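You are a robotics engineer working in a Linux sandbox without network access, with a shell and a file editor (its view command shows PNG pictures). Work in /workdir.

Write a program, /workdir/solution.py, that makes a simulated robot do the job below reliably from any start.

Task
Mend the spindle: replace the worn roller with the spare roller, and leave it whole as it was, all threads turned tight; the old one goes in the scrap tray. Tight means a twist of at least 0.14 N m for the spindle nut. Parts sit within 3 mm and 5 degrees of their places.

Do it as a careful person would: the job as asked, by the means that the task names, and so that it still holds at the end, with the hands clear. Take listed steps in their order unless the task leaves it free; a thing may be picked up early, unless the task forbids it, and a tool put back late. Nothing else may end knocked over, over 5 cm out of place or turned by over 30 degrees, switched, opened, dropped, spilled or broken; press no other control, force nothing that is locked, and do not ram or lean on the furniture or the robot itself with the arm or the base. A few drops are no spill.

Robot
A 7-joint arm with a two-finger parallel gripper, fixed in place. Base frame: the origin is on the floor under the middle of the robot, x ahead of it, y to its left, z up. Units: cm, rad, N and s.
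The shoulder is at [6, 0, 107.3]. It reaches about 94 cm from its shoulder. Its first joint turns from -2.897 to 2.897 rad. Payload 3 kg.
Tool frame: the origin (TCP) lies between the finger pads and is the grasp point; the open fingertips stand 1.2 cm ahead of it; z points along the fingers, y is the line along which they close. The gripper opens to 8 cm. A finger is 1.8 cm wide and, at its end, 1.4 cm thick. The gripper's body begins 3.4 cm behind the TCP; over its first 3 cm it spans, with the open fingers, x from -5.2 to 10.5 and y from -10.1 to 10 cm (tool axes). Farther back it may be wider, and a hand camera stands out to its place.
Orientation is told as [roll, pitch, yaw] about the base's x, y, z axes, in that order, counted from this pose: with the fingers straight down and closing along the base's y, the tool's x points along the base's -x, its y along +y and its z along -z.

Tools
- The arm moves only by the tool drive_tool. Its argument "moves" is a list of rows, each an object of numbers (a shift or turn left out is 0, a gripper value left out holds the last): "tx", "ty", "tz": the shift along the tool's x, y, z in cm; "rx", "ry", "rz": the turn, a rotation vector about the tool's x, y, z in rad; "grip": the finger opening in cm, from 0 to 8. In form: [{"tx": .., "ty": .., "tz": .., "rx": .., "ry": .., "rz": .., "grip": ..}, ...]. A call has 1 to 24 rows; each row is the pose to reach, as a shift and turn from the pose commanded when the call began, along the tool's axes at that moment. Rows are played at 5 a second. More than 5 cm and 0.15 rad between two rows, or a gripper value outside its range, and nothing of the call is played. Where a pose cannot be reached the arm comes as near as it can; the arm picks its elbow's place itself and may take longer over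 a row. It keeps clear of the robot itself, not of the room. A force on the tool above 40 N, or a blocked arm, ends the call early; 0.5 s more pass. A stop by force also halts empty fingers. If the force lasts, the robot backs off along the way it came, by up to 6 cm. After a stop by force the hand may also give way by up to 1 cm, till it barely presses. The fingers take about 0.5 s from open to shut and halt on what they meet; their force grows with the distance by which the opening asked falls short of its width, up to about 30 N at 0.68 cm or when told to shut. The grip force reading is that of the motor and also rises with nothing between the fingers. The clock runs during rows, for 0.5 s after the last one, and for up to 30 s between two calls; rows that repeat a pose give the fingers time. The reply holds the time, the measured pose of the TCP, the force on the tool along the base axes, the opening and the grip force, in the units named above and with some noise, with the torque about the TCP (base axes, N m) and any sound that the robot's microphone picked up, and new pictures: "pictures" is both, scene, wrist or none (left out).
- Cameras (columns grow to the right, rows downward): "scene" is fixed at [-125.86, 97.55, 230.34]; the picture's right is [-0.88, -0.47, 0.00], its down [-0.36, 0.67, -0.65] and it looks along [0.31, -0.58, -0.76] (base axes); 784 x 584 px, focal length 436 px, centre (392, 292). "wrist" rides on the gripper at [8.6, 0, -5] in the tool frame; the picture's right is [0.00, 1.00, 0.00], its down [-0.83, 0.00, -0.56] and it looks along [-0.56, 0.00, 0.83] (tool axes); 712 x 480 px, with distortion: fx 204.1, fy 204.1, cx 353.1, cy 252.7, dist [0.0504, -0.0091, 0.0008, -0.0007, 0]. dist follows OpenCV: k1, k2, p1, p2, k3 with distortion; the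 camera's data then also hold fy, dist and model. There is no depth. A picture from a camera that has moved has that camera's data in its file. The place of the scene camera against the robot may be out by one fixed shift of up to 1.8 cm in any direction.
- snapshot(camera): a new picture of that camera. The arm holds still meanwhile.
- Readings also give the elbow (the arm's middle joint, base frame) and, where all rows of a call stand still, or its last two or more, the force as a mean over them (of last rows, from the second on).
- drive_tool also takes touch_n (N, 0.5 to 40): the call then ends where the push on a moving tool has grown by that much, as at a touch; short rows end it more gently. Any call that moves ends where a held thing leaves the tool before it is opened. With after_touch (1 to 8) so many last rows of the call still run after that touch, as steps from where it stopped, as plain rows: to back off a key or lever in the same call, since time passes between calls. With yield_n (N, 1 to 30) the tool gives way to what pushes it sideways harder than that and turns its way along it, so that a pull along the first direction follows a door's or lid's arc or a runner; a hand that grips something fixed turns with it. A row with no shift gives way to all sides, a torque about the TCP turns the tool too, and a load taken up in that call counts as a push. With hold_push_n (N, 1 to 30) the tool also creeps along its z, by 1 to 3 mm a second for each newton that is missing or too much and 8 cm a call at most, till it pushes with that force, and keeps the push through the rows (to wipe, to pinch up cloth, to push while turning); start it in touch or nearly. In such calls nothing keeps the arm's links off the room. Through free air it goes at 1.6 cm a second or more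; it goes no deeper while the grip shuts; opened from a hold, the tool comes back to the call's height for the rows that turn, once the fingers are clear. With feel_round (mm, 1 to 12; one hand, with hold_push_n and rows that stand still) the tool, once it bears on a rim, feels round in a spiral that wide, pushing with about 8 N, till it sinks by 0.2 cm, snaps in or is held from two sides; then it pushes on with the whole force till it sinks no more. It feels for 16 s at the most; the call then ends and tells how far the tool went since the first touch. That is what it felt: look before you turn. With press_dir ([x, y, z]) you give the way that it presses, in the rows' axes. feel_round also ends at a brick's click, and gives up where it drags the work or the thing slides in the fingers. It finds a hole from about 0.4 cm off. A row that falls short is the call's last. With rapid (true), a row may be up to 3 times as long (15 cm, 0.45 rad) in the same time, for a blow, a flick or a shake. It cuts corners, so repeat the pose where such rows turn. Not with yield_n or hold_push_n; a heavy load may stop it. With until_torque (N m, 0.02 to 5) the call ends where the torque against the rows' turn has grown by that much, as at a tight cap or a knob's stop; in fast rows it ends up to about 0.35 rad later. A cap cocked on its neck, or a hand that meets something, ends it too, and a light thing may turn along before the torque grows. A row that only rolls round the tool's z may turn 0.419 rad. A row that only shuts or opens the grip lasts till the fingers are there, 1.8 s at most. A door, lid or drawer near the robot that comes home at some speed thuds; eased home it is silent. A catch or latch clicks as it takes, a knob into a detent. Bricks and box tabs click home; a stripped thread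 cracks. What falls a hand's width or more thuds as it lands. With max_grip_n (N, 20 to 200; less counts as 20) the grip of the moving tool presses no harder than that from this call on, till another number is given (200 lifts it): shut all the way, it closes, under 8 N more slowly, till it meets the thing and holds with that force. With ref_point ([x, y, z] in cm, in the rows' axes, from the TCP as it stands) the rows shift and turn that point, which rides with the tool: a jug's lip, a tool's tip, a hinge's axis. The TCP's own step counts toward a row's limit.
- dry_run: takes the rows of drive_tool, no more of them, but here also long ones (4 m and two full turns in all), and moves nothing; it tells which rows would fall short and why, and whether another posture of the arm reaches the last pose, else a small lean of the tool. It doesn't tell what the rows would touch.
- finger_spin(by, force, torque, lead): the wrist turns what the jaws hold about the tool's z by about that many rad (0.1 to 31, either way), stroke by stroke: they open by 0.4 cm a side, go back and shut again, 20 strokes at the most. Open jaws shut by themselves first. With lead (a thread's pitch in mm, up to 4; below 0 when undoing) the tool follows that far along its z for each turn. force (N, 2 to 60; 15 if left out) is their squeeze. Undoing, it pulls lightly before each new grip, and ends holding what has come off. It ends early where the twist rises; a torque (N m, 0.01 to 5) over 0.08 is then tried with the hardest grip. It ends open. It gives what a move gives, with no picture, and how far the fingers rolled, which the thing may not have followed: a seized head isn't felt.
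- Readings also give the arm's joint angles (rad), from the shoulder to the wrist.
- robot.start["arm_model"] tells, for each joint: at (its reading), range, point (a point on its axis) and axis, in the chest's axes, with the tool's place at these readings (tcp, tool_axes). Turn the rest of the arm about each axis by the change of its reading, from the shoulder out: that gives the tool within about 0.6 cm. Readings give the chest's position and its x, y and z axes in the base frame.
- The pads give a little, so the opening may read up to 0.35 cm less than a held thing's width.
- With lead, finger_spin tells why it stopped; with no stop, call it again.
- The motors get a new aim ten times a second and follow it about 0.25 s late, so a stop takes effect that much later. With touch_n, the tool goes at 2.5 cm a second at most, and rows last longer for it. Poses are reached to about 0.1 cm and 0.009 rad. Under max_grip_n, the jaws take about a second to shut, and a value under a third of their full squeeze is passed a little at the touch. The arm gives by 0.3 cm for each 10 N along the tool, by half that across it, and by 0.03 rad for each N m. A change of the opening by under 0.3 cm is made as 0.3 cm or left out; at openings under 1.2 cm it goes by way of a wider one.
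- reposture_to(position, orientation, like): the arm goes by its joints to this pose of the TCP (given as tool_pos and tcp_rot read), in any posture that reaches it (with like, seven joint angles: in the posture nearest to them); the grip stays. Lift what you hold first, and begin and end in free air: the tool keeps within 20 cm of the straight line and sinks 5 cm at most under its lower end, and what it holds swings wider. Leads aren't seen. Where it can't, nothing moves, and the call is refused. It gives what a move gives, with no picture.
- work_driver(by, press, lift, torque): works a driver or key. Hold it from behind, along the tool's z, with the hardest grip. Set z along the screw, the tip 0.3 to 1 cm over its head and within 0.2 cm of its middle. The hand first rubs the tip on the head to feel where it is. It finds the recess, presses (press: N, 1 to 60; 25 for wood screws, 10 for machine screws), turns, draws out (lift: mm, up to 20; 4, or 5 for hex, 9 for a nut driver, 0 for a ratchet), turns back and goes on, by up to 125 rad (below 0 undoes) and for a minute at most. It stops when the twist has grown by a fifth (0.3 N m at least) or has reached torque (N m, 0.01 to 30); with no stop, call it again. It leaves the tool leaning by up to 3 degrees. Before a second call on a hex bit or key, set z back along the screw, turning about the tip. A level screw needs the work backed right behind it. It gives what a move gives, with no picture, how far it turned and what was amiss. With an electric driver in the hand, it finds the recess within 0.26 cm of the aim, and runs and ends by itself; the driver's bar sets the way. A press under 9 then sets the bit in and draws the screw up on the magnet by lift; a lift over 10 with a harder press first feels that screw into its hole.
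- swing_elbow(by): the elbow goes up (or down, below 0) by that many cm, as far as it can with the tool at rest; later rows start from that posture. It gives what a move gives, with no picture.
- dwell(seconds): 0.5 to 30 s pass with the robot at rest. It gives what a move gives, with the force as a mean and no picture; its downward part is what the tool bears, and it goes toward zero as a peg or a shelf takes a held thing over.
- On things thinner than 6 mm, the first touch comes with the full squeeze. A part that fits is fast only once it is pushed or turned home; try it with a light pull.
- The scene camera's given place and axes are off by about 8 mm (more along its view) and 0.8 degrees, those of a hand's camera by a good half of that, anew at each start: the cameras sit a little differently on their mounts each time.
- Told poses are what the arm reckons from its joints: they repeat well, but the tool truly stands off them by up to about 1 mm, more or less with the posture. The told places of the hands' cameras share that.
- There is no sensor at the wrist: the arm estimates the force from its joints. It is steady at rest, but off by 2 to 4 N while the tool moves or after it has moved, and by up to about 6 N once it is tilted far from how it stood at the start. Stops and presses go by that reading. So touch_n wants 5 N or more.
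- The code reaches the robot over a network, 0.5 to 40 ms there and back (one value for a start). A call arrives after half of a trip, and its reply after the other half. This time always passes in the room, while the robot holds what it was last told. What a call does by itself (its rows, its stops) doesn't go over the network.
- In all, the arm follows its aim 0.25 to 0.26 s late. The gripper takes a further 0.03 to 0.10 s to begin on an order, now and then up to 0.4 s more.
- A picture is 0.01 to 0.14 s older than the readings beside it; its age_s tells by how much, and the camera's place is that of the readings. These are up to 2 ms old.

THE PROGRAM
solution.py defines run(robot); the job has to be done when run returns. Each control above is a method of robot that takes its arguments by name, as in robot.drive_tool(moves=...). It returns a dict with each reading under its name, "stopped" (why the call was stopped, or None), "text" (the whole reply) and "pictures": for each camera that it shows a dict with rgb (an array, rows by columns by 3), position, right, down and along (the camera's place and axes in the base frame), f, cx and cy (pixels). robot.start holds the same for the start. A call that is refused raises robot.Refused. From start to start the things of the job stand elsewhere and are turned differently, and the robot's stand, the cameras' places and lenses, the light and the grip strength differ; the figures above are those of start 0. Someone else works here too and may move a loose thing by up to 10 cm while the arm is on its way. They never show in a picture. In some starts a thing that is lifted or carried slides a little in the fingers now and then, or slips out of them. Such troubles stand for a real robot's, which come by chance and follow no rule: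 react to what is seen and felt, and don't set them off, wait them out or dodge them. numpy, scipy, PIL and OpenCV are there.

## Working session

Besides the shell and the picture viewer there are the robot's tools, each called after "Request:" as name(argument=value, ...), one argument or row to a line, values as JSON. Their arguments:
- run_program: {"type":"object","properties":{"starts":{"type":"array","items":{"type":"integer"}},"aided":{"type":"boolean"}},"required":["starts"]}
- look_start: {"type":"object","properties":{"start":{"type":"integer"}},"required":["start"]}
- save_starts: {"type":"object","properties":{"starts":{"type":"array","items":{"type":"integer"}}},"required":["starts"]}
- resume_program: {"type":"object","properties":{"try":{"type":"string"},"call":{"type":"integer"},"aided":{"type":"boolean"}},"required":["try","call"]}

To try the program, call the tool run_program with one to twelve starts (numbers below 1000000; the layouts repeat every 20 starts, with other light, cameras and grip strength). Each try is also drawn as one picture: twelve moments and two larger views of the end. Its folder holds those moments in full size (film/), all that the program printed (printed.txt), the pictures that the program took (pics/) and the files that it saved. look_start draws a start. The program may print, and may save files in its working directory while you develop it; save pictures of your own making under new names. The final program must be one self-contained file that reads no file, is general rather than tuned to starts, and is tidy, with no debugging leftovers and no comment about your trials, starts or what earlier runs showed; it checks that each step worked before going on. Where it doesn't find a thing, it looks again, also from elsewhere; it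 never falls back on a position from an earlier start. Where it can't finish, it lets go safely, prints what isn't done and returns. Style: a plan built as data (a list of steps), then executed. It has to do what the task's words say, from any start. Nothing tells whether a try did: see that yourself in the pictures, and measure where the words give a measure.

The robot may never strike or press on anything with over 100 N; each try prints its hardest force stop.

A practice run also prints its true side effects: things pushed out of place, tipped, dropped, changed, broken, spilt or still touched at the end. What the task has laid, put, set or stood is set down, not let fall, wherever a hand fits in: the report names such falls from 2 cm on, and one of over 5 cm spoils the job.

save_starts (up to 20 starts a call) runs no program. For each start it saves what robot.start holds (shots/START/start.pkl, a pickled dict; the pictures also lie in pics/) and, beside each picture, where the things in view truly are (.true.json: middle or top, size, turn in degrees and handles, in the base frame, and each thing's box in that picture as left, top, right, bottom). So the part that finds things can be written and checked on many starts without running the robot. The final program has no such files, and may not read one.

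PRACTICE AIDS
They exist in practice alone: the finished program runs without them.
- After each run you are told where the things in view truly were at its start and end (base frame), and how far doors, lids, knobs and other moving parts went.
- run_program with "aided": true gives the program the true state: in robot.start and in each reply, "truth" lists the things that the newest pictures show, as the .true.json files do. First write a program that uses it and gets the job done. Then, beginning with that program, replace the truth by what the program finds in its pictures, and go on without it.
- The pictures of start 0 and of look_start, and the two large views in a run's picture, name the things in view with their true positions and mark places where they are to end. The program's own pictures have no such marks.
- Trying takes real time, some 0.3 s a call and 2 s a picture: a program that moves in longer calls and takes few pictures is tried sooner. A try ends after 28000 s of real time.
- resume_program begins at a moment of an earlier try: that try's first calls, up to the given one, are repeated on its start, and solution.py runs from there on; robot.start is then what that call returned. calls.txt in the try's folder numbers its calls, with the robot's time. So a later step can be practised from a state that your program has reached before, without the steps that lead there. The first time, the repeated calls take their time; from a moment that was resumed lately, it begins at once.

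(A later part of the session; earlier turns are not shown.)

```bash
cd /workdir; cat dev/a_core.py
```

```text
"""Mend the spindle: swap the worn roller for the spare one and screw the nut tight again.

Lengths are in cm and angles in rad. A part's place is the middle of its lower face (its foot).
The hand's attitude is a heading (the compass direction of its camera side) and a tilt (camera
side up). Parts near the shaft's end are gripped from above. Deeper ones are gripped with the
hand tilted, so that the shaft passes between the palm and the camera.
"""
from contextlib import suppress
from dataclasses import dataclass, replace

import cv2
import numpy as np
from scipy import ndimage
from scipy.optimize import least_squares
from scipy.spatial.transform import Rotation

UP = np.array([0.0, 0.0, 1.0])
FINGERTIP = np.array([0.0, 0.0, 1.2])
FINGERS_DOWN = np.diag([-1.0, 1.0, -1.0])
FLAT = np.eye(3)[:2]
SLANT = np.pi / 4
LYING = np.array([(np.cos(angle), np.sin(angle), 0.0) for angle in np.arange(12) * np.pi / 12])


@dataclass(frozen=True)
class Shape:
    radius: float
    height: float
    bore: float
    colour: str
    neck: float = 0.0  # height of a slimmer boss at the foot


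SHAPES = {
    "nut": Shape(1.36, 1.45, 0.44, "brass", 0.45),
    "bush": Shape(0.9, 1.2, 0.53, "bronze"),
    "collar": Shape(1.25, 1.0, 0.53, "pale"),
    "upper roller": Shape(1.6, 3.4, 0.53, "black"),
    "spacer": Shape(1.0, 1.2, 0.53, "pale"),
    "worn roller": Shape(1.6, 3.4, 0.53, "pale"),
    "spare roller": Shape(1.6, 3.4, 0.53, "black"),
}
# The hand's tilt for each part, and how high over its foot the pads end.
GRIPS = {"nut": (0.0, 0.25), "bush": (0.0, 0.25), "collar": (0.0, 0.22), "upper roller": (0.0, 2.35),
         "spacer": (SLANT, 0.22), "worn roller": (SLANT, 1.75), "spare roller": (SLANT, 1.75)}
# Heights on the spindle, counted from the top face of the tight nut.
SEATS = {"nut": -1.45, "bush": -2.68, "collar": -3.68, "upper roller": -7.07, "spacer": -8.27,
         "worn roller": -11.67, "spare roller": -11.67}
SHAFT_END, SHAFT_SHOULDER, BENCH = -0.35, -1.48, -19.87
PITCH = 1.25  # mm
NUT_CAUGHT = -0.72  # the nut's foot after its first turn on the thread
# What stays put: radius and height of gear, lower roller, lower spacer and shaft.
STAND = [(2.4, 3.7), (1.6, 7.0), (1.0, 8.2), (0.55, 19.6)]
# Half length, half width and height.
PLATE, CLAMP, TRAY = np.array([[5.0, 3.4, 0.5], [2.6, 2.3, 2.5], [5.7, 5.2, 3.0]])
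TRAY_FLOOR = 0.4
LEAFLET_LEAN, LEAFLET_HEIGHT = 1.0, 27.0
# Balls along the forearm: how far back from the wrist, how far to the side, and the radius.
FOREARM = [(38, 0, 7), (32, 0, 6.5), (27, 0, 6.5), (23, 1, 6.5), (19, 5, 5), (15, 7, 4.8), (11, 8, 4.8),
           (7, 8, 4.8), (0, 8, 6), (0, 4, 6), (0, 0, 6)]


class Trouble(Exception):
    """A step did not work out."""


class NoRoom(Trouble):
    """The hand does not fit in where it is needed."""


class Slipped(Trouble):
    """The held part left the fingers."""


def turn(vector):
    return Rotation.from_rotvec(vector).as_matrix()


def turn_vector(matrix):
    return Rotation.from_matrix(matrix).as_rotvec()


def attitude(heading, tilt=0.0):
    return turn(UP * (heading + np.pi)) @ FINGERS_DOWN @ turn([0.0, tilt, 0.0])


def heading_of(rot):
    return np.arctan2(rot[0, 1], -rot[1, 1])


def compass(angle):
    return np.array([np.cos(angle), np.sin(angle), 0.0])


def level(point, z):
    return np.array([point[0], point[1], z])


def apart(a, b):
    return np.linalg.norm((np.asarray(a) - np.asarray(b))[..., :2], axis=-1)


def past_box(points, middle, yaw, size):
    """How far the points are outside a box, seen from above; negative inside."""
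    return np.max(np.abs((points - middle) @ turn(UP * yaw))[..., :2] - size[:2], axis=-1)


def pad_point(tilt):
    """The lowest point of the pads, in the tool frame; a gripped part's axis runs through it."""
    return FINGERTIP - [0.9 * np.sign(round(tilt, 1)), 0.0, 0.0]


def grid(*axes):
    return np.stack(np.meshgrid(*axes, indexing="ij"), -1).reshape(-1, len(axes))


def span(reach, step):
    count = int(round(reach / step))
    return np.arange(-count, count + 1) * step


# ------------------------------------------------------------------------------------ the arm

class Chain:
    """The arm's kinematics, from the model that the robot gives."""

    def __init__(self, start):
        model, chest = start["arm_model"], np.array(start["chest position"])
        self.rest = np.array(model["at"])
        self.low, self.high = np.array(model["range"]).T
        self.points = np.array(model["point"]) + chest
        axes = np.array(model["axis"])
        self.axes = axes / np.linalg.norm(axes, axis=1, keepdims=True)
        self.tcp = np.array(model["tcp"]) + chest
        self.rot = np.array(model["tool_axes"]).T
        self.shoulder = self.points[1]

    def forward(self, joints):
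        rot, shift, points, axes = np.eye(3), np.zeros(3), [], []
        for step, point, axis in zip(turn(self.axes * (joints - self.rest)[:, None]),
                                     self.points, self.axes):
            points.append(rot @ point + shift)
            axes.append(rot @ axis)
            rot = rot @ step
            shift = points[-1] - rot @ point
        return rot @ self.tcp + shift, rot @ self.rot, np.array(points), np.array(axes)

    def bulk(self, joints):
        """Centres and radii of balls that fill the forearm and the wrist."""
        _, _, points, axes = self.forward(joints)
        centres = [points[5] - back * axes[4] + aside * axes[5] for back, aside, _ in FOREARM]
        centres += [points[6] - back * axes[6] for back in (3, 7, 11, 14)] + [(points[5] + points[6]) / 2]
        return np.array(centres), np.array([radius for _, _, radius in FOREARM] + [5.2] * 5)

    def bearing(self, pos):
        return np.arctan2(pos[1] - self.shoulder[1], pos[0] - self.shoulder[0])

    def wound(self, pos, rot):
        """The heading less the bearing, counted the way in which the last joint winds up."""
        return (heading_of(rot) - self.bearing(pos) + 5.5) % (2 * np.pi) - 5.5

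    def solve(self, pos, rot, margin=0.15):
        """Joint angles with the elbow up, or None if they come near an end of their range."""
        joints = np.array([self.bearing(pos), 0.2, 0.0, 2.0, 0.0, 1.0, -np.pi - self.wound(pos, rot)])
        for _ in range(40):
            tcp, now, points, axes = self.forward(joints)
            error = np.r_[(pos - tcp) / 30, turn_vector(rot @ now.T)]
            if np.abs(error).max() < 2e-3:
                room = np.minimum(joints - self.low, self.high - joints).min()
                return joints if room > margin and joints[3] > 0.7 else None
            jacobian = np.vstack([np.cross(axes, tcp - points).T / 30, axes.T])
            jacobian[:, 2] = 0
            step = jacobian.T @ np.linalg.solve(jacobian @ jacobian.T + 1e-3 * np.eye(6), error)
            joints = joints + step * min(1.0, 0.4 / np.abs(step).max())
        return None

    def reaches(self, pos, rot):
        return self.solve(pos, rot, margin=0.05) is not None


class Arm:
    """Moves the tool to poses in the base frame."""

    def __init__(self, robot):
        self.robot = robot
        self.chain = Chain(robot.start)
        self.read(robot.start)
        self.aim_pos, self.aim_rot = self.pos, self.rot
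        self.held_width = 0.0

    def read(self, reply):
        self.reply = reply
        self.pos = np.array(reply["tool_pos"], float)
        self.rot = Rotation.from_euler("xyz", reply["tcp_rot"]).as_matrix() @ FINGERS_DOWN
        self.opening = reply["opening"]
        self.joints = np.array(reply["joint angles"])

    def call(self, control, **arguments):
        """Runs one of the robot's own routines and takes up the pose in which it ends."""
        self.read(getattr(self.robot, control)(**arguments))
        self.aim_pos, self.aim_rot = self.pos, self.rot
        return self.reply["text"]

    def path(self, pos, rot, step):
        """Poses along a straight line, `step` cm apart, turning the way that the last joint allows."""
        origin, first = self.aim_pos, self.aim_rot
        swing = (self.chain.wound(pos, rot) + self.chain.bearing(pos)
                 - self.chain.wound(origin, first) - self.chain.bearing(origin))
        rest = turn_vector((turn(UP * swing) @ first).T @ rot)
        count = int(max(np.linalg.norm(pos - origin) / step,
                        (abs(swing) + np.linalg.norm(rest)) / 0.12)) + 1
        return [(origin + (pos - origin) * t, turn(UP * swing * t) @ first @ turn(rest * t))
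                for t in np.arange(1, count + 1) / count]

    def move(self, pos, rot=None, step=3.0, grip=None, touch=None):
        """Goes straight to a pose. Tells whether a touch ended the move."""
        path = self.path(pos, self.aim_rot if rot is None else rot, step)
        return any(self.play(path[i:i + 24], grip, touch) for i in range(0, len(path), 24))

    def play(self, path, grip=None, touch=None, **options):
        origin, first = self.aim_pos, self.aim_rot
        rows = [dict(zip(("tx", "ty", "tz", "rx", "ry", "rz"),
                         np.r_[first.T @ (pos - origin), turn_vector(first.T @ rot)].tolist()))
                for pos, rot in path]
        if grip is not None:
            rows[0]["grip"] = float(grip)
        if touch:
            options["touch_n"] = touch
        text = self.call("drive_tool", moves=rows, **options)
        stopped = self.reply["stopped"]
        if "left the tool" in (stopped or "") or self.opening < self.held_width - 0.6:
            raise Slipped("the part slipped out of the fingers")
        if "out of reach" in text:
            raise Trouble("a pose is out of reach")
        if stopped and not touch:
            raise Trouble("the arm met something")
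        if not stopped:
            pos, rot = path[-1]
            self.aim_pos = (pos + self.pos) / 2
            self.aim_rot = rot @ turn(turn_vector(rot.T @ self.rot) / 2)
        return bool(stopped)

    def settle(self, pos, rot=None, step=1.5, within=0.04):
        """Goes to a pose and trims away what the readings show to be missing."""
        rot = self.aim_rot if rot is None else rot
        self.move(pos, rot, step)
        for _ in range(3):
            askew = turn_vector(self.rot.T @ rot)
            if apart(pos, self.pos) < within and abs(pos[2] - self.pos[2]) < 0.08 \
                    and np.linalg.norm(askew) < 0.006:
                break
            self.move(self.aim_pos + pos - self.pos, self.aim_rot @ turn(askew))

    def set_height(self, z, step=3.0, touch=None):
        return self.move(level(self.aim_pos, z), step=step, touch=touch)

    def fingers(self, opening):
        self.held_width = 0.0
        self.play([(self.aim_pos, self.aim_rot)] * 3, grip=opening)

    def reposture(self, pos, rot):
        """Goes by the joints to the elbow-up posture of a pose in free air."""
        joints = self.chain.solve(pos, rot, margin=0.05)
        if joints is None:
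            raise Trouble("a pose is out of reach")
        try:
            self.call("reposture_to", position=np.asarray(pos, float).tolist(), like=joints.tolist(),
                      orientation=Rotation.from_matrix(rot @ FINGERS_DOWN).as_euler("xyz").tolist())
        except self.robot.Refused:
            self.move(pos, rot)
```

```bash
cd /workdir; cat dev/f_job.py
```

```text
# ------------------------------------------------------------------------------------- the job

WORK_HEADING = -1.05  # the hand's heading at the spindle, less the spindle's bearing
TILTS = (-0.45, 0.87)  # how far the hand can tilt at the bench
TOUCH, BUMP = 8.0, 14.0  # N
TIGHT = 0.28  # N m, twice the least twist that is asked for
SEEN = 0.3
# Heading less bearing, tilt, and place (ahead, left, up) from the nut's top.
FAR_VIEWS = [(-3.14, 0.0, (2, 0, 12)), (-1.9, 0.3, (-2, -5, 11))]
NEAR_VIEWS = [(-4.5, 0.0, (0, 0, 4)), (-3.4, 0.0, (-4, 5, 3.5)), (-2.3, 0.0, (0, -6, 3.5)),
              (-1.05, 0.0, (0, 0, 3)), (-0.5, 0.6, (-3, 6, 5)), (-1.6, SLANT, (-4, -5, 4)),
              (-1.05, SLANT, (-2, 0, 3.5)), (-1.05, 0.6, (-6, 0, 12))]


def opening_for(name):
    return 2 * SHAPES[name].radius + 1.6


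def crowding(room):
    return 3 * max(2.5 - room, 0)


class Guess:
    """The odds of where, beside the place aimed at, a held part's bore lines up with the shaft."""

    def __init__(self):
        self.shifts = grid(span(0.6, 0.02), span(0.6, 0.02), [0.0])
        self.odds = (1 + (apart(self.shifts, 0 * UP) / 0.12) ** 2) ** -2.0

    def best(self):
        return self.shifts[np.argmax(ndimage.gaussian_filter(self.odds.reshape(61, 61), 2))]

    def missed(self, shift, least, most):
        """Takes in a try that was off by between `least` and `most`."""
        off = apart(self.shifts, shift)
        self.odds *= np.clip(0.5 + np.minimum(off - least, most - off) / 0.06, 0.04, 1)


class Job:
    def __init__(self, robot):
        self.robot = robot
        self.arm = Arm(robot)
        self.chain = self.arm.chain
        eye, axes = told_pose(robot.start["pictures"]["wrist"])
        self.tool = ((self.arm.pos - eye) @ axes, axes.T @ self.arm.rot)
        self.mount = np.zeros(6)
        self.scene = None
        self.heading = 0.0
        self.held = None
        self.held_tilt = 0.0  # the tilt at which the held part is upright
        self.held_well = False  # whether the grip is the one that the part's goal calls for
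        self.shunned = []  # spots where a part was looked for in vain
        self.blocked = []  # poses of the tool on the way to which something was met
        self.nut_height = None
        self.nut_tight = False

    def look(self):
        picture = self.robot.snapshot(camera="wrist")["pictures"]["wrist"]
        return View(picture, self.mount, self.tool, self.arm.opening)

    # Getting to know the bench

    def sweep(self):
        """Looks round until three pictures agree on where the spindle stands."""
        shoulder, views = self.chain.shoulder, []

        def look_toward(bearing):
            self.arm.reposture(shoulder + 48 * compass(bearing) + 9 * UP, attitude(bearing + np.pi, -0.15))
            views.append(self.look())
            return find_spindle(views[-5:], shoulder)

        ahead = self.chain.bearing(self.arm.pos)
        for aside in (0.0, 0.45, -0.45, 0.9, -0.9, 1.35, -1.35):
            top, count = look_toward(ahead + aside)
            for beside in (0.0, 0.3, -0.3):
                if 0 < count < 3:
                    top, count = look_toward(self.chain.bearing(top) + beside)
            if count >= 3:
                return [view for view in views if spindle_score(view, top[None])[0] > 0.2], top
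        raise Trouble("the spindle was not found")

    def survey(self):
        """Finds the spindle, trues the camera on its nut and maps the bench."""
        views, top = self.sweep()
        self.mount, top, _ = calibrate(views, top, 2.0)
        for stage in (FAR_VIEWS, NEAR_VIEWS):
            for heading, tilt, offset in stage:
                heading += self.chain.bearing(top)
                go = self.arm.reposture if stage is FAR_VIEWS else self.arm.move
                pos, rot = top + turn(UP * heading) @ offset, attitude(heading, tilt)
                if self.chain.reaches(pos, rot):
                    go(pos, rot)
                    views.append(self.look())
            self.mount, top, count = calibrate(views, top, 1.3)
            note('calibrated', top, count, len(views), self.mount)
            if count < 0.6 * len(views):
                raise Trouble("the pictures do not agree on the spindle's nut")
        self.heading = self.chain.bearing(top) + WORK_HEADING
        self.scene = scene = Scene(views, top, self.chain.bearing(top))
        scene.spot_tray(views[-2:], scene.base, 32)
        score, place = scene.spot_part("spare roller", views[-5:], scene.base, 32, [UP])
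        note('spare', score, place and place.foot, 'tray', scene.tray)
        if score > SEEN:
            scene.parts["spare roller"] = place
        self.nut_height = self.feel_nut()

    def feel_nut(self):
        """The height of the nut's top, from a touch with the shut fingers."""
        arm, top = self.arm, self.scene.top
        self.travel(top, attitude(self.heading), grip=0.0)
        touched = arm.set_height(top[2] + 2.4, touch=BUMP) or arm.set_height(top[2] + 0.5, step=0.1, touch=TOUCH)
        height = arm.pos[2] - FINGERTIP[2]
        note('felt', height, top)
        self.rise()
        if not touched:
            raise Trouble("the nut is not where it should be")
        return height

    def find_things(self):
        """Looks again, from elsewhere, for what the survey did not show."""
        scene = self.scene
        if scene.tray is None and not any(scene.spot_tray([view], scene.base, 36)
                                          for view in self.vantages(scene.base)):
            raise Trouble("the tray was not found")
        if scene.parts["spare roller"].site == "lost":
            self.search("spare roller")

    # Getting about

    def cruise_height(self, rot):
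        hang = max(-(rot @ self.scene.parts[self.held].foot)[2], 1.4) if self.held else 2.5
        return self.scene.top[2] + 1.4 + hang

    def rise(self):
        height = self.cruise_height(self.arm.aim_rot)
        if self.arm.pos[2] < height - 0.5:
            self.arm.set_height(height, step=1.2 if self.held else 3.0)

    def travel(self, pos, rot, grip=None):
        """Goes over the spindle's top to the point above `pos`; upright, if tilted it would not reach."""
        arm, step = self.arm, 2.0 if self.held else 3.0
        self.rise()
        above = level(pos, self.cruise_height(rot))
        if not self.held and abs(arm.joints[2]) > 0.25 and self.chain.reaches(above + 6 * UP, rot):
            arm.set_height(above[2] + 6)
            arm.reposture(above + 6 * UP, rot)
        if not all(self.chain.reaches(*pose) for pose in arm.path(above, rot, step)[::3]):
            height = max(above[2], arm.aim_pos[2])
            arm.move(level(arm.aim_pos, height), attitude(heading_of(arm.aim_rot)), step)
            arm.move(level(above, height), attitude(heading_of(rot)), step)
        arm.move(above, rot, step, grip)

    def descend(self, pos, step=1.0):
        if self.arm.move(pos, step=step, touch=BUMP):
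            self.blocked.append((pos, self.arm.aim_rot))
            raise Trouble("something is in the way")

    def approach(self, name, pos, rot):
        """Goes down to a pose from above; aside at the present height only if that is short and clear."""
        arm, hand = self.arm, hand_points(opening_for(name))
        above = level(pos, max(arm.aim_pos[2], pos[2]))
        path = arm.path(above, rot, 0.5)
        if len(path) > 4 or any(self.scene.gap(point + hand @ axes.T, name) < 0.2 for point, axes in path):
            self.travel(pos, rot)
        else:
            arm.move(above, rot)
        self.descend(pos, step=2.0)

    def choose(self, name, options):
        """The best of (cost, position, attitude, ...) for the tool; lack of room adds to the cost."""
        hand, least, best = hand_points(opening_for(name)), np.inf, None
        for cost, pos, rot, *more in sorted(options, key=lambda option: option[0]):
            if cost >= least:
                break
            cost += sum(12 * (apart(pos, point) < 3 and np.abs(rot - axes).max() < 0.4) for point, axes in self.blocked)
            room = self.scene.gap(pos + hand @ rot.T, name)
            if room < 0.3 or cost + crowding(room) >= least:
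                continue
            joints = self.chain.solve(pos, rot)
            if joints is None or self.chain.solve(level(pos, self.scene.top[2] + 4.5), rot) is None:
                continue
            centres, radii = self.chain.bulk(joints)
            room = min(room, self.scene.gap(centres, name, radii) - 1.0)
            cost += crowding(room) + 10 * max(0.45 - joints[5], 0) + 5 * max(1.0 - joints[3], 0)
            if room > 0.3 and cost < least:
                least, best = cost, (pos, rot, *more)
        if best is None:
            raise NoRoom(f"there is no room for the hand at the {name}")
        note('choose', name, least, best[0], self.chain.wound(*best[:2]), np.arccos(-best[1][2,2]), best[2:])
        return best

    def attitudes(self, point, tilt, step=0.2):
        """Attitudes at a point, each with a cost for turning away from the heading used at the spindle."""
        return [(0.8 * abs(wound - WORK_HEADING), attitude(self.chain.bearing(point) + wound, tilt))
                for wound in np.arange(-5.25, 0.3, step)]

    # Keeping track of things

    def refresh(self, view):
        """Follows the tray and the parts on the bench, which somebody may have moved."""
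        scene = self.scene
        if scene.in_sight(view, scene.tray):
            scene.spot_tray([view], scene.tray, 14)
        for name in scene.loose(None):
            place, middle = scene.parts[name], scene.middle(name)
            around = middle + grid([-1.5, 1.5], [-1.5, 1.5], [0.0])
            if place.site == "bench" and not place.fell and scene.in_sight(view, around).all() \
                    and scene.refit(name, view, 0.6)[0] < 0.8 * SEEN:
                score, place = scene.spot_part(name, [view], middle, 12, [UP])
                note('missing', name, score, place and place.foot)
                if score > 1.2 * SEEN:
                    scene.parts[name] = place

    def vantages(self, centre):
        """Pictures from above: from three sides of a point, and then from all round the spindle."""
        points = [centre + 6 * compass(self.heading + angle) for angle in (np.pi, 1.2, -1.2)]
        points += [self.scene.base + radius * compass(self.heading + angle + radius / 8)
                   for radius in (11, 21) for angle in np.arange(5) * 0.4 * np.pi]
        for point in points:
            for heading, tilt in ((WORK_HEADING, 0.6), (-np.pi, 0.0)):
                rot = attitude(self.chain.bearing(point) + heading, tilt)
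                pos = level(point, self.cruise_height(rot)) - 4 * compass(heading_of(rot))
                if self.scene.gap(pos + hand_points(8) @ rot.T, None) > 1.5 and self.chain.solve(pos, rot) is not None:
                    self.travel(pos, rot, grip=8.0)
                    yield self.look()
                    break

    def search(self, name):
        """Looks for a part: on the spindle, and standing or lying on the bench."""
        scene, last = self.scene, self.scene.parts[name]
        if apart(last.foot, scene.top) < 3 and last.foot[2] > scene.base[2] + 4 and self.seen_on_spindle(name):
            return
        views, best = [], (0.0, None)
        for view in self.vantages(last.foot):
            views.append(view)
            if len(views) >= 3:
                found = scene.spot_part(name, views[-3:], last.foot, 36, [UP, *LYING], self.shunned)
                best = max(best, found, key=lambda item: item[0])
                note('search', name, found[0], found[1] and found[1].foot, found[1] and found[1].axis)
                if best[0] > 0.32 - 0.015 * len(views):
                    scene.parts[name] = replace(best[1], fell=True)
                    return
        raise Trouble(f"the {name} was not found")

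    def seen_on_spindle(self, name):
        """Looks along the shaft for a part: on its seat, on the shaft's shoulder or on its end."""
        scene, shape = self.scene, SHAPES[name]
        self.travel(scene.top + 1.0 * compass(self.heading), attitude(self.heading), grip=6.0)
        view = self.look()
        perches = [(SEATS[name], 0.15), (SHAFT_SHOULDER, 0.15), (NUT_CAUGHT, 0.8)]
        scores = [climb(lambda feet: part_score([view], shape, feet), scene.top + height * UP, FLAT, reach, 0.05)[1]
                  for height, reach in perches]
        note('on spindle', name, scores)
        place = replace(scene.parts[name], site="lost")
        if max(scores) > SEEN:
            place = replace(place, site="spindle", foot=scene.top + perches[np.argmax(scores)][0] * UP, axis=UP)
        scene.parts[name] = place
        return place.site == "spindle"

    def confirm(self, name):
        """Takes a close look at a loose part, and marks it as lost if it is not there."""
        scene, view = self.scene, self.look()
        before = scene.parts[name]
        score, place = scene.refit_fallen(name, view) if before.fell else scene.refit(name, view, 1.2)
        note('close', name, score, place.foot - before.foot, place.axis)
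        if score < (0.7 if before.fell else 1.0) * SEEN:
            self.shunned.append(before.foot)
            place = replace(before, site="lost")
        scene.parts[name] = place
        return place.site != "lost"

    # Taking hold

    def close_on(self, name, tilt, well):
        """Shuts the fingers on a part and notes how it sits in them."""
        arm, place = self.arm, self.scene.parts[name]
        arm.fingers(0.0)
        note('closed', name, arm.opening, arm.reply['grasp_force'], arm.reply['wrist_force'], arm.joints)
        if abs(arm.opening - (2 * SHAPES[name].radius - 0.08)) > 0.35:
            arm.fingers(opening_for(name))
            self.scene.parts[name] = replace(place, site="lost")
            raise Trouble(f"the fingers missed the {name}")
        self.held, self.held_tilt, self.held_well, arm.held_width = name, tilt, well, arm.opening
        self.scene.parts[name] = Place("hand", (place.foot - arm.pos) @ arm.rot * [1, 0, 1], place.axis @ arm.rot)

    def spindle_grip(self, name):
        """The tool's pose for a part on the spindle."""
        tilt, lift = GRIPS[name]
        rot = attitude(self.heading, tilt)
        return self.scene.parts[name].foot + lift * UP - rot @ pad_point(tilt), rot

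    def take_off(self, name):
        """Takes a part off the spindle; the nut is unscrewed."""
        arm, scene = self.arm, self.scene
        pos, rot = self.spindle_grip(name)
        self.travel(pos, rot, grip=opening_for(name))
        self.refresh(self.look())
        self.descend(pos + 0.6 * UP)
        arm.settle(pos, rot)
        if name == "nut":
            self.unscrew()
        else:
            self.close_on(name, GRIPS[name][0], scene.parts[name].foot[2] < scene.top[2] + SHAFT_SHOULDER + 0.1)
        if arm.set_height(self.cruise_height(arm.aim_rot), step=0.5, touch=20.0):
< truncated lines 307-329 >
...        for more, rot in attitudes:
                yield cost + more, place.foot + lift * UP - rot @ offset, rot, tilt, cost == 0 and place.axis[2] > 0.999

    def pick(self, name):
        """Takes a part from the bench, after a look from high up and one from close by."""
        arm, scene = self.arm, self.scene
        self.travel(*self.choose(name, self.grips(name))[:2], grip=opening_for(name))
        self.refresh(self.look())
        pos, rot, _, _ = self.choose(name, self.grips(name))
        scene.parts[name] = replace(scene.parts[name], heading=heading_of(rot))
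        self.approach(name, pos + (1.2 + max(SHAPES[name].height, 2.5 * (not scene.parts[name].upright))) * UP, rot)
        if self.confirm(name):
            pos, rot, tilt, well = self.choose(name, self.grips(name))
            self.approach(name, pos + 0.4 * UP, rot)
            arm.settle(pos, rot)
            self.close_on(name, tilt, well)
            self.rise()

    # Letting go

    def release(self, place):
        name, self.held = self.held, None
        self.scene.parts[name] = place
        self.arm.fingers(opening_for(name))

    def set_down(self, pos, rot):
        """Lowers the held part until it touches, lets go, and looks whether it stands there."""
        arm, scene, name = self.arm, self.scene, self.held
        hold = scene.parts[name]
        self.descend(pos + 1.8 * UP, step=2.0)
        if not arm.set_height(pos[2] - 1.0, step=0.15, touch=TOUCH):
            self.blocked.append((pos, rot))
            raise Trouble("there is nothing to set the part on")
        note('set down', self.held, arm.pos - pos, arm.reply['wrist_force'])
        foot, askew = scene.floor(arm.pos + arm.rot @ hold.foot), (rot @ hold.axis)[2] < 0.99
        self.release(Place(scene.site_at(foot), foot, UP, heading_of(rot), askew))
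        arm.set_height(arm.pos[2] + 1.2 + SHAPES[name].height, step=1.5)
        self.confirm(name)
        if scene.parts[name].upright:
            scene.parts[name] = replace(scene.parts[name], fell=False)

    def park(self):
        """Sets the held part on a free spot of the bench, after a look whether that is still free."""
        name, scene, tried = self.held, self.scene, None
        attitudes = self.attitudes(scene.base, self.held_tilt)
        for _ in range(4):
            foot = scene.parts[name].foot
            options = [(cost + more, spot - rot @ foot, rot)
                       for cost, spot in scene.parking(name) for more, rot in attitudes]
            pos, rot = self.choose(name, options)
            if tried is not None and apart(pos, tried) < 0.01:
                break
            self.travel(pos, rot)
            self.refresh(self.look())
            tried = pos
        self.set_down(pos, rot)

    def scrap(self):
        """Sets the held part in the tray, with a look at the tray from high up and one from closer by."""
        scene, name = self.scene, self.held
        for height in (None, 16, 9, 9):
            pos, rot = self.choose(name, [
                (cost + apart(shift, 0 * UP), scene.floor(scene.tray + shift) - rot @ scene.parts[name].foot, rot)
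                for cost, rot in self.attitudes(scene.tray, 0.8 * self.held_tilt)
                for shift in grid([-1.5, 0, 1.5], [-1.5, 0, 1.5], [0])])
            self.approach(name, pos + height * UP if height else level(pos, self.cruise_height(rot)), rot)
            view, before = self.look(), scene.tray
            if not scene.spot_tray([view], before, 14):
                self.blocked.append((pos, rot))
                raise Trouble("the tray is not to be seen")
            if height == 9 and apart(before, scene.tray) < 0.8:
                return self.set_down(pos, rot)
        raise Trouble("the tray does not stay in its place")

    # Work at the shaft

    def over_shaft(self, height, shift=0.0):
        """The tool's place that has the held part's foot on the shaft's axis, at a height from the top."""
        return self.scene.top + height * UP + shift - self.arm.aim_rot @ self.scene.parts[self.held].foot

    def foot_height(self):
        return (self.arm.pos + self.arm.rot @ self.scene.parts[self.held].foot - self.scene.top)[2]

    def peck(self, rot, shift, start, end, step):
        """Lowers the held part beside the shaft's axis; gives the shift it had and the height of a touch."""
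        arm = self.arm
        if self.foot_height() < start - 0.1:
            arm.set_height(self.over_shaft(start)[2])
        above = self.scene.top + start * UP - rot @ self.scene.parts[self.held].foot
        arm.settle(above + shift, rot, within=0.025)
        shift = (arm.pos - above) * [1, 1, 0]
        touched = arm.set_height(above[2] + end - start, step=step, touch=TOUCH)
        note('peck', self.held, shift, touched, self.foot_height(), arm.reply['wrist_force'], arm.joints[2])
        return shift, self.foot_height() if touched else None

    def thread_on(self, rot):
        """Feels the held part over the shaft's end and past its shoulder."""
        guess, start = Guess(), SHAFT_END + 0.9
        for _ in range(14):
            shift, height = self.peck(rot, guess.best(), start, SHAFT_SHOULDER - 0.7, 0.15)
            if height is None:
                return
            guess.missed(shift, *((0.15, np.inf) if height > SHAFT_END - 0.4 else (0.055, 0.25)))
            start = height + 0.3
        raise Trouble(f"the {self.held} does not go onto the shaft")

    def fit(self):
        """Slides the held part down the shaft onto its seat; the nut is screwed on."""
        arm, name = self.arm, self.held
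        rot = attitude(self.heading, self.held_tilt)
        self.travel(self.scene.top - rot @ self.scene.parts[name].foot, rot)
        if name == "nut":
            return self.screw_on(rot)
        self.thread_on(rot)
        seat = self.over_shaft(SEATS[name])[2]
        if self.foot_height() > SEATS[name] + 0.9:
            arm.set_height(seat + 0.8, step=0.5, touch=BUMP)
        arm.set_height(seat - 0.6, step=0.15, touch=TOUCH)
        note('seated', name, self.foot_height() - SEATS[name], arm.reply['wrist_force'])
        if self.foot_height() > SEATS[name] + 1.0:
            raise Trouble(f"the {name} sticks on the shaft")
        self.release(Place("spindle", self.scene.seat(name), UP))
        self.seen_on_spindle(name)

    def nut_on_thread(self):
        """Whether the held nut stays put under a light pull."""
        arm, low = self.arm, self.arm.pos[2]
        arm.set_height(low + 0.7, step=0.1, touch=12.0)
        stays = arm.pos[2] < low + 0.3
        note('pull', stays, arm.pos[2] - low, arm.reply['wrist_force'])
        if stays:
            arm.set_height(low)
        return stays

    def spin(self, by, **limits):
        """One run of the wrist on the nut; gives why it stopped and how far the fingers rolled."""
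        arm, scene = self.arm, self.scene
        arm.settle(*self.spindle_grip("nut"))
        arm.call("finger_spin", by=float(by), lead=np.copysign(PITCH, by), force=30.0, **limits)
        rolled = abs(arm.reply.get("fingers rolled", 0.0))
        height = scene.parts["nut"].foot[2] - scene.top[2] - np.sign(by) * rolled * PITCH / (20 * np.pi)
        scene.parts["nut"] = Place("spindle", scene.top + np.clip(height, SEATS["nut"], NUT_CAUGHT) * UP, UP)
        note('spin', by, rolled, height, arm.pos - scene.top, arm.reply['stopped'])
        return arm.reply["stopped"] or "", rolled

    def unscrew(self):
        """Spins the nut up its thread until a light pull takes it along."""
        arm, scene = self.arm, self.scene
        self.nut_tight = False
        for by in (20, 20, 14) + (4,) * 15:
            place = scene.parts["nut"]
            self.close_on("nut", 0.0, False)
            if not self.nut_on_thread():
                return
            self.release(place)
            if "come off" in self.spin(-by)[0]:
                foot = arm.pos - (FINGERTIP[2] + GRIPS["nut"][1]) * UP
                scene.parts["nut"] = Place("spindle", foot, UP)
            else:
                arm.settle(*self.spindle_grip("nut"))
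        raise Trouble("the nut does not come off")

    def first_turn(self):
        """Turns the nut onto the thread without letting go of it."""
        arm = self.arm
        axis = arm.pos + arm.rot @ self.scene.parts["nut"].foot
        pos, rot = arm.pos - 0.12 * UP, arm.rot
        path = [(axis + turn(-UP * angle) @ (pos - axis) - UP * angle * PITCH / (20 * np.pi),
                 turn(-UP * angle) @ rot) for angle in np.arange(33) * 0.13]
        arm.play(path[:17])
        arm.play(path[17:])
        note('first turn', self.foot_height(), arm.reply['wrist_force'], arm.reply['wrist_torque'], arm.joints)

    def start_nut(self, rot):
        """Feels for the place where the nut sinks below the shaft's flat end, and starts it there."""
        guess = Guess()
        _, flat = self.peck(rot, 0.45 * rot[:, 1], SHAFT_END + 0.9, SHAFT_END - 0.9, 0.1)
        for _ in range(10 if flat is not None else 0):
            shift, height = self.peck(rot, guess.best(), flat + 0.25, flat - 0.9, 0.1)
            if height is None:
                break
            flat = max(flat, height)
            if height < flat - 0.16:
                self.first_turn()
                if self.nut_on_thread():
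                    return
            guess.missed(shift, *((0.07, 0.22) if height < flat - 0.06 else (0.14, np.inf)))
        raise Trouble("the nut does not catch the thread")

    def screw_on(self, rot):
        """Screws the nut down until the twist is there at once, and feels whether it is as low as it was."""
        scene = self.scene
        self.start_nut(rot)
        self.release(Place("spindle", scene.top + NUT_CAUGHT * UP, UP))
        for _ in range(8):
            stopped, rolled = self.spin(20, torque=TIGHT)
            if "nothing" in stopped:
                scene.parts["nut"] = replace(scene.parts["nut"], site="lost")
                raise Trouble("the nut left the shaft")
            if "twist" in stopped and rolled < 0.3:
                self.nut_tight = abs(self.feel_nut() - self.nut_height) < 0.2
                break
        if not self.nut_tight:
            raise Trouble("the nut does not pull tight on its seat")

    # The steps of the plan

    def settled(self, name):
        place = self.scene.parts[name]
        if place.site == "spindle":
            return self.nut_tight if name == "nut" else \
                not place.fell and place.foot[2] < self.scene.seat(name)[2] + 0.3
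        return not place.fell if place.site == "tray" else place.upright

    def advance(self, name, site):
        """Takes a part one stage nearer to a site."""
        now = self.scene.parts[name].site
        if now == "lost":
            self.search(name)
        elif now == "spindle":
            self.take_off(name)
        elif now != "hand":
            self.pick(name)
        elif site == "tray":
            self.scrap()
        elif site == "spindle" and self.held_well:
            self.fit()
        else:
            self.park()

    def bring(self, name, site):
        """Brings a part to a site from wherever it is, and again if it gets lost on the way."""
        scene, troubles = self.scene, []
        self.shunned, self.blocked = [], []
        for _ in range(40):
            place = scene.parts[name]
            if place.site == site and self.settled(name):
                return
            try:
                self.advance(name, site)
            except Slipped:
                note('SLIP', name, self.arm.pos)
                self.release(Place("lost", self.arm.pos + self.arm.rot @ scene.parts[name].foot, UP, fell=True))
            except Trouble as trouble:
                note('TROUBLE', name, trouble)
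                place = scene.parts[name]
                if isinstance(trouble, NoRoom) and place.site == site == "tray":
                    return
                if isinstance(trouble, NoRoom) and place.site != "hand":
                    self.shunned.append(place.foot)
                    scene.parts[name] = replace(place, site="lost")
                troubles.append(str(trouble))
                if troubles.count(str(trouble)) > 3:
                    raise
                self.held_well = False
                self.rise()
        raise Trouble(f"the {name} did not get to the {site}")

    def check_tray(self):
        """Looks whether the worn roller is still in the tray, and puts it back if not."""
        scene, name = self.scene, "worn roller"
        view = next(self.vantages(scene.tray), None)
        if view is not None and scene.spot_tray([view], scene.tray, 14):
            score, place = scene.refit(name, view, 1.2)
            note('tray check', score, scene.past_tray(place.foot))
            scene.parts[name] = replace(place, site=scene.site_at(place.foot) if score > 0.7 * SEEN else "lost")
            if scene.parts[name].site == "lost":
                self.search(name)
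        if scene.parts[name].site != "tray":
            self.bring(name, "tray")

    def withdraw(self):
        self.rise()
        self.arm.set_height(self.scene.top[2] + 12)

    def let_go(self):
        """Frees the hand after a step has failed."""
        if self.scene is None:
            return
        for action in (lambda: self.held and self.bring(self.held, "bench"),
                       lambda: self.held and self.release(replace(self.scene.parts[self.held], site="lost")),
                       self.withdraw):
            with suppress(Trouble, self.robot.Refused):
                action()


PLAN = [
    ("survey the bench", Job.survey, ()),
    ("find the tray and the spare roller", Job.find_things, ()),
    ("unscrew the nut", Job.bring, ("nut", "bench")),
    ("take off the bush", Job.bring, ("bush", "bench")),
    ("take off the collar", Job.bring, ("collar", "bench")),
    ("take off the upper roller", Job.bring, ("upper roller", "bench")),
    ("take off the spacer", Job.bring, ("spacer", "bench")),
    ("put the worn roller in the tray", Job.bring, ("worn roller", "tray")),
    ("fit the spare roller", Job.bring, ("spare roller", "spindle")),
    ("put back the spacer", Job.bring, ("spacer", "spindle")),
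    ("put back the upper roller", Job.bring, ("upper roller", "spindle")),
    ("put back the collar", Job.bring, ("collar", "spindle")),
    ("put back the bush", Job.bring, ("bush", "spindle")),
    ("screw the nut tight", Job.bring, ("nut", "spindle")),
    ("check the tray", Job.check_tray, ()),
    ("take the hand away", Job.withdraw, ()),
]


def run(robot):
    job = Job(robot)
    for index, (words, action, arguments) in enumerate(PLAN):
        try:
            action(job, *arguments)
        except (Trouble, robot.Refused) as trouble:
            job.let_go()
            print(f"Stopped: {trouble}. Not done:", "; ".join(step[0] for step in PLAN[index:]))
            return
    print("The spindle is mended.")
```

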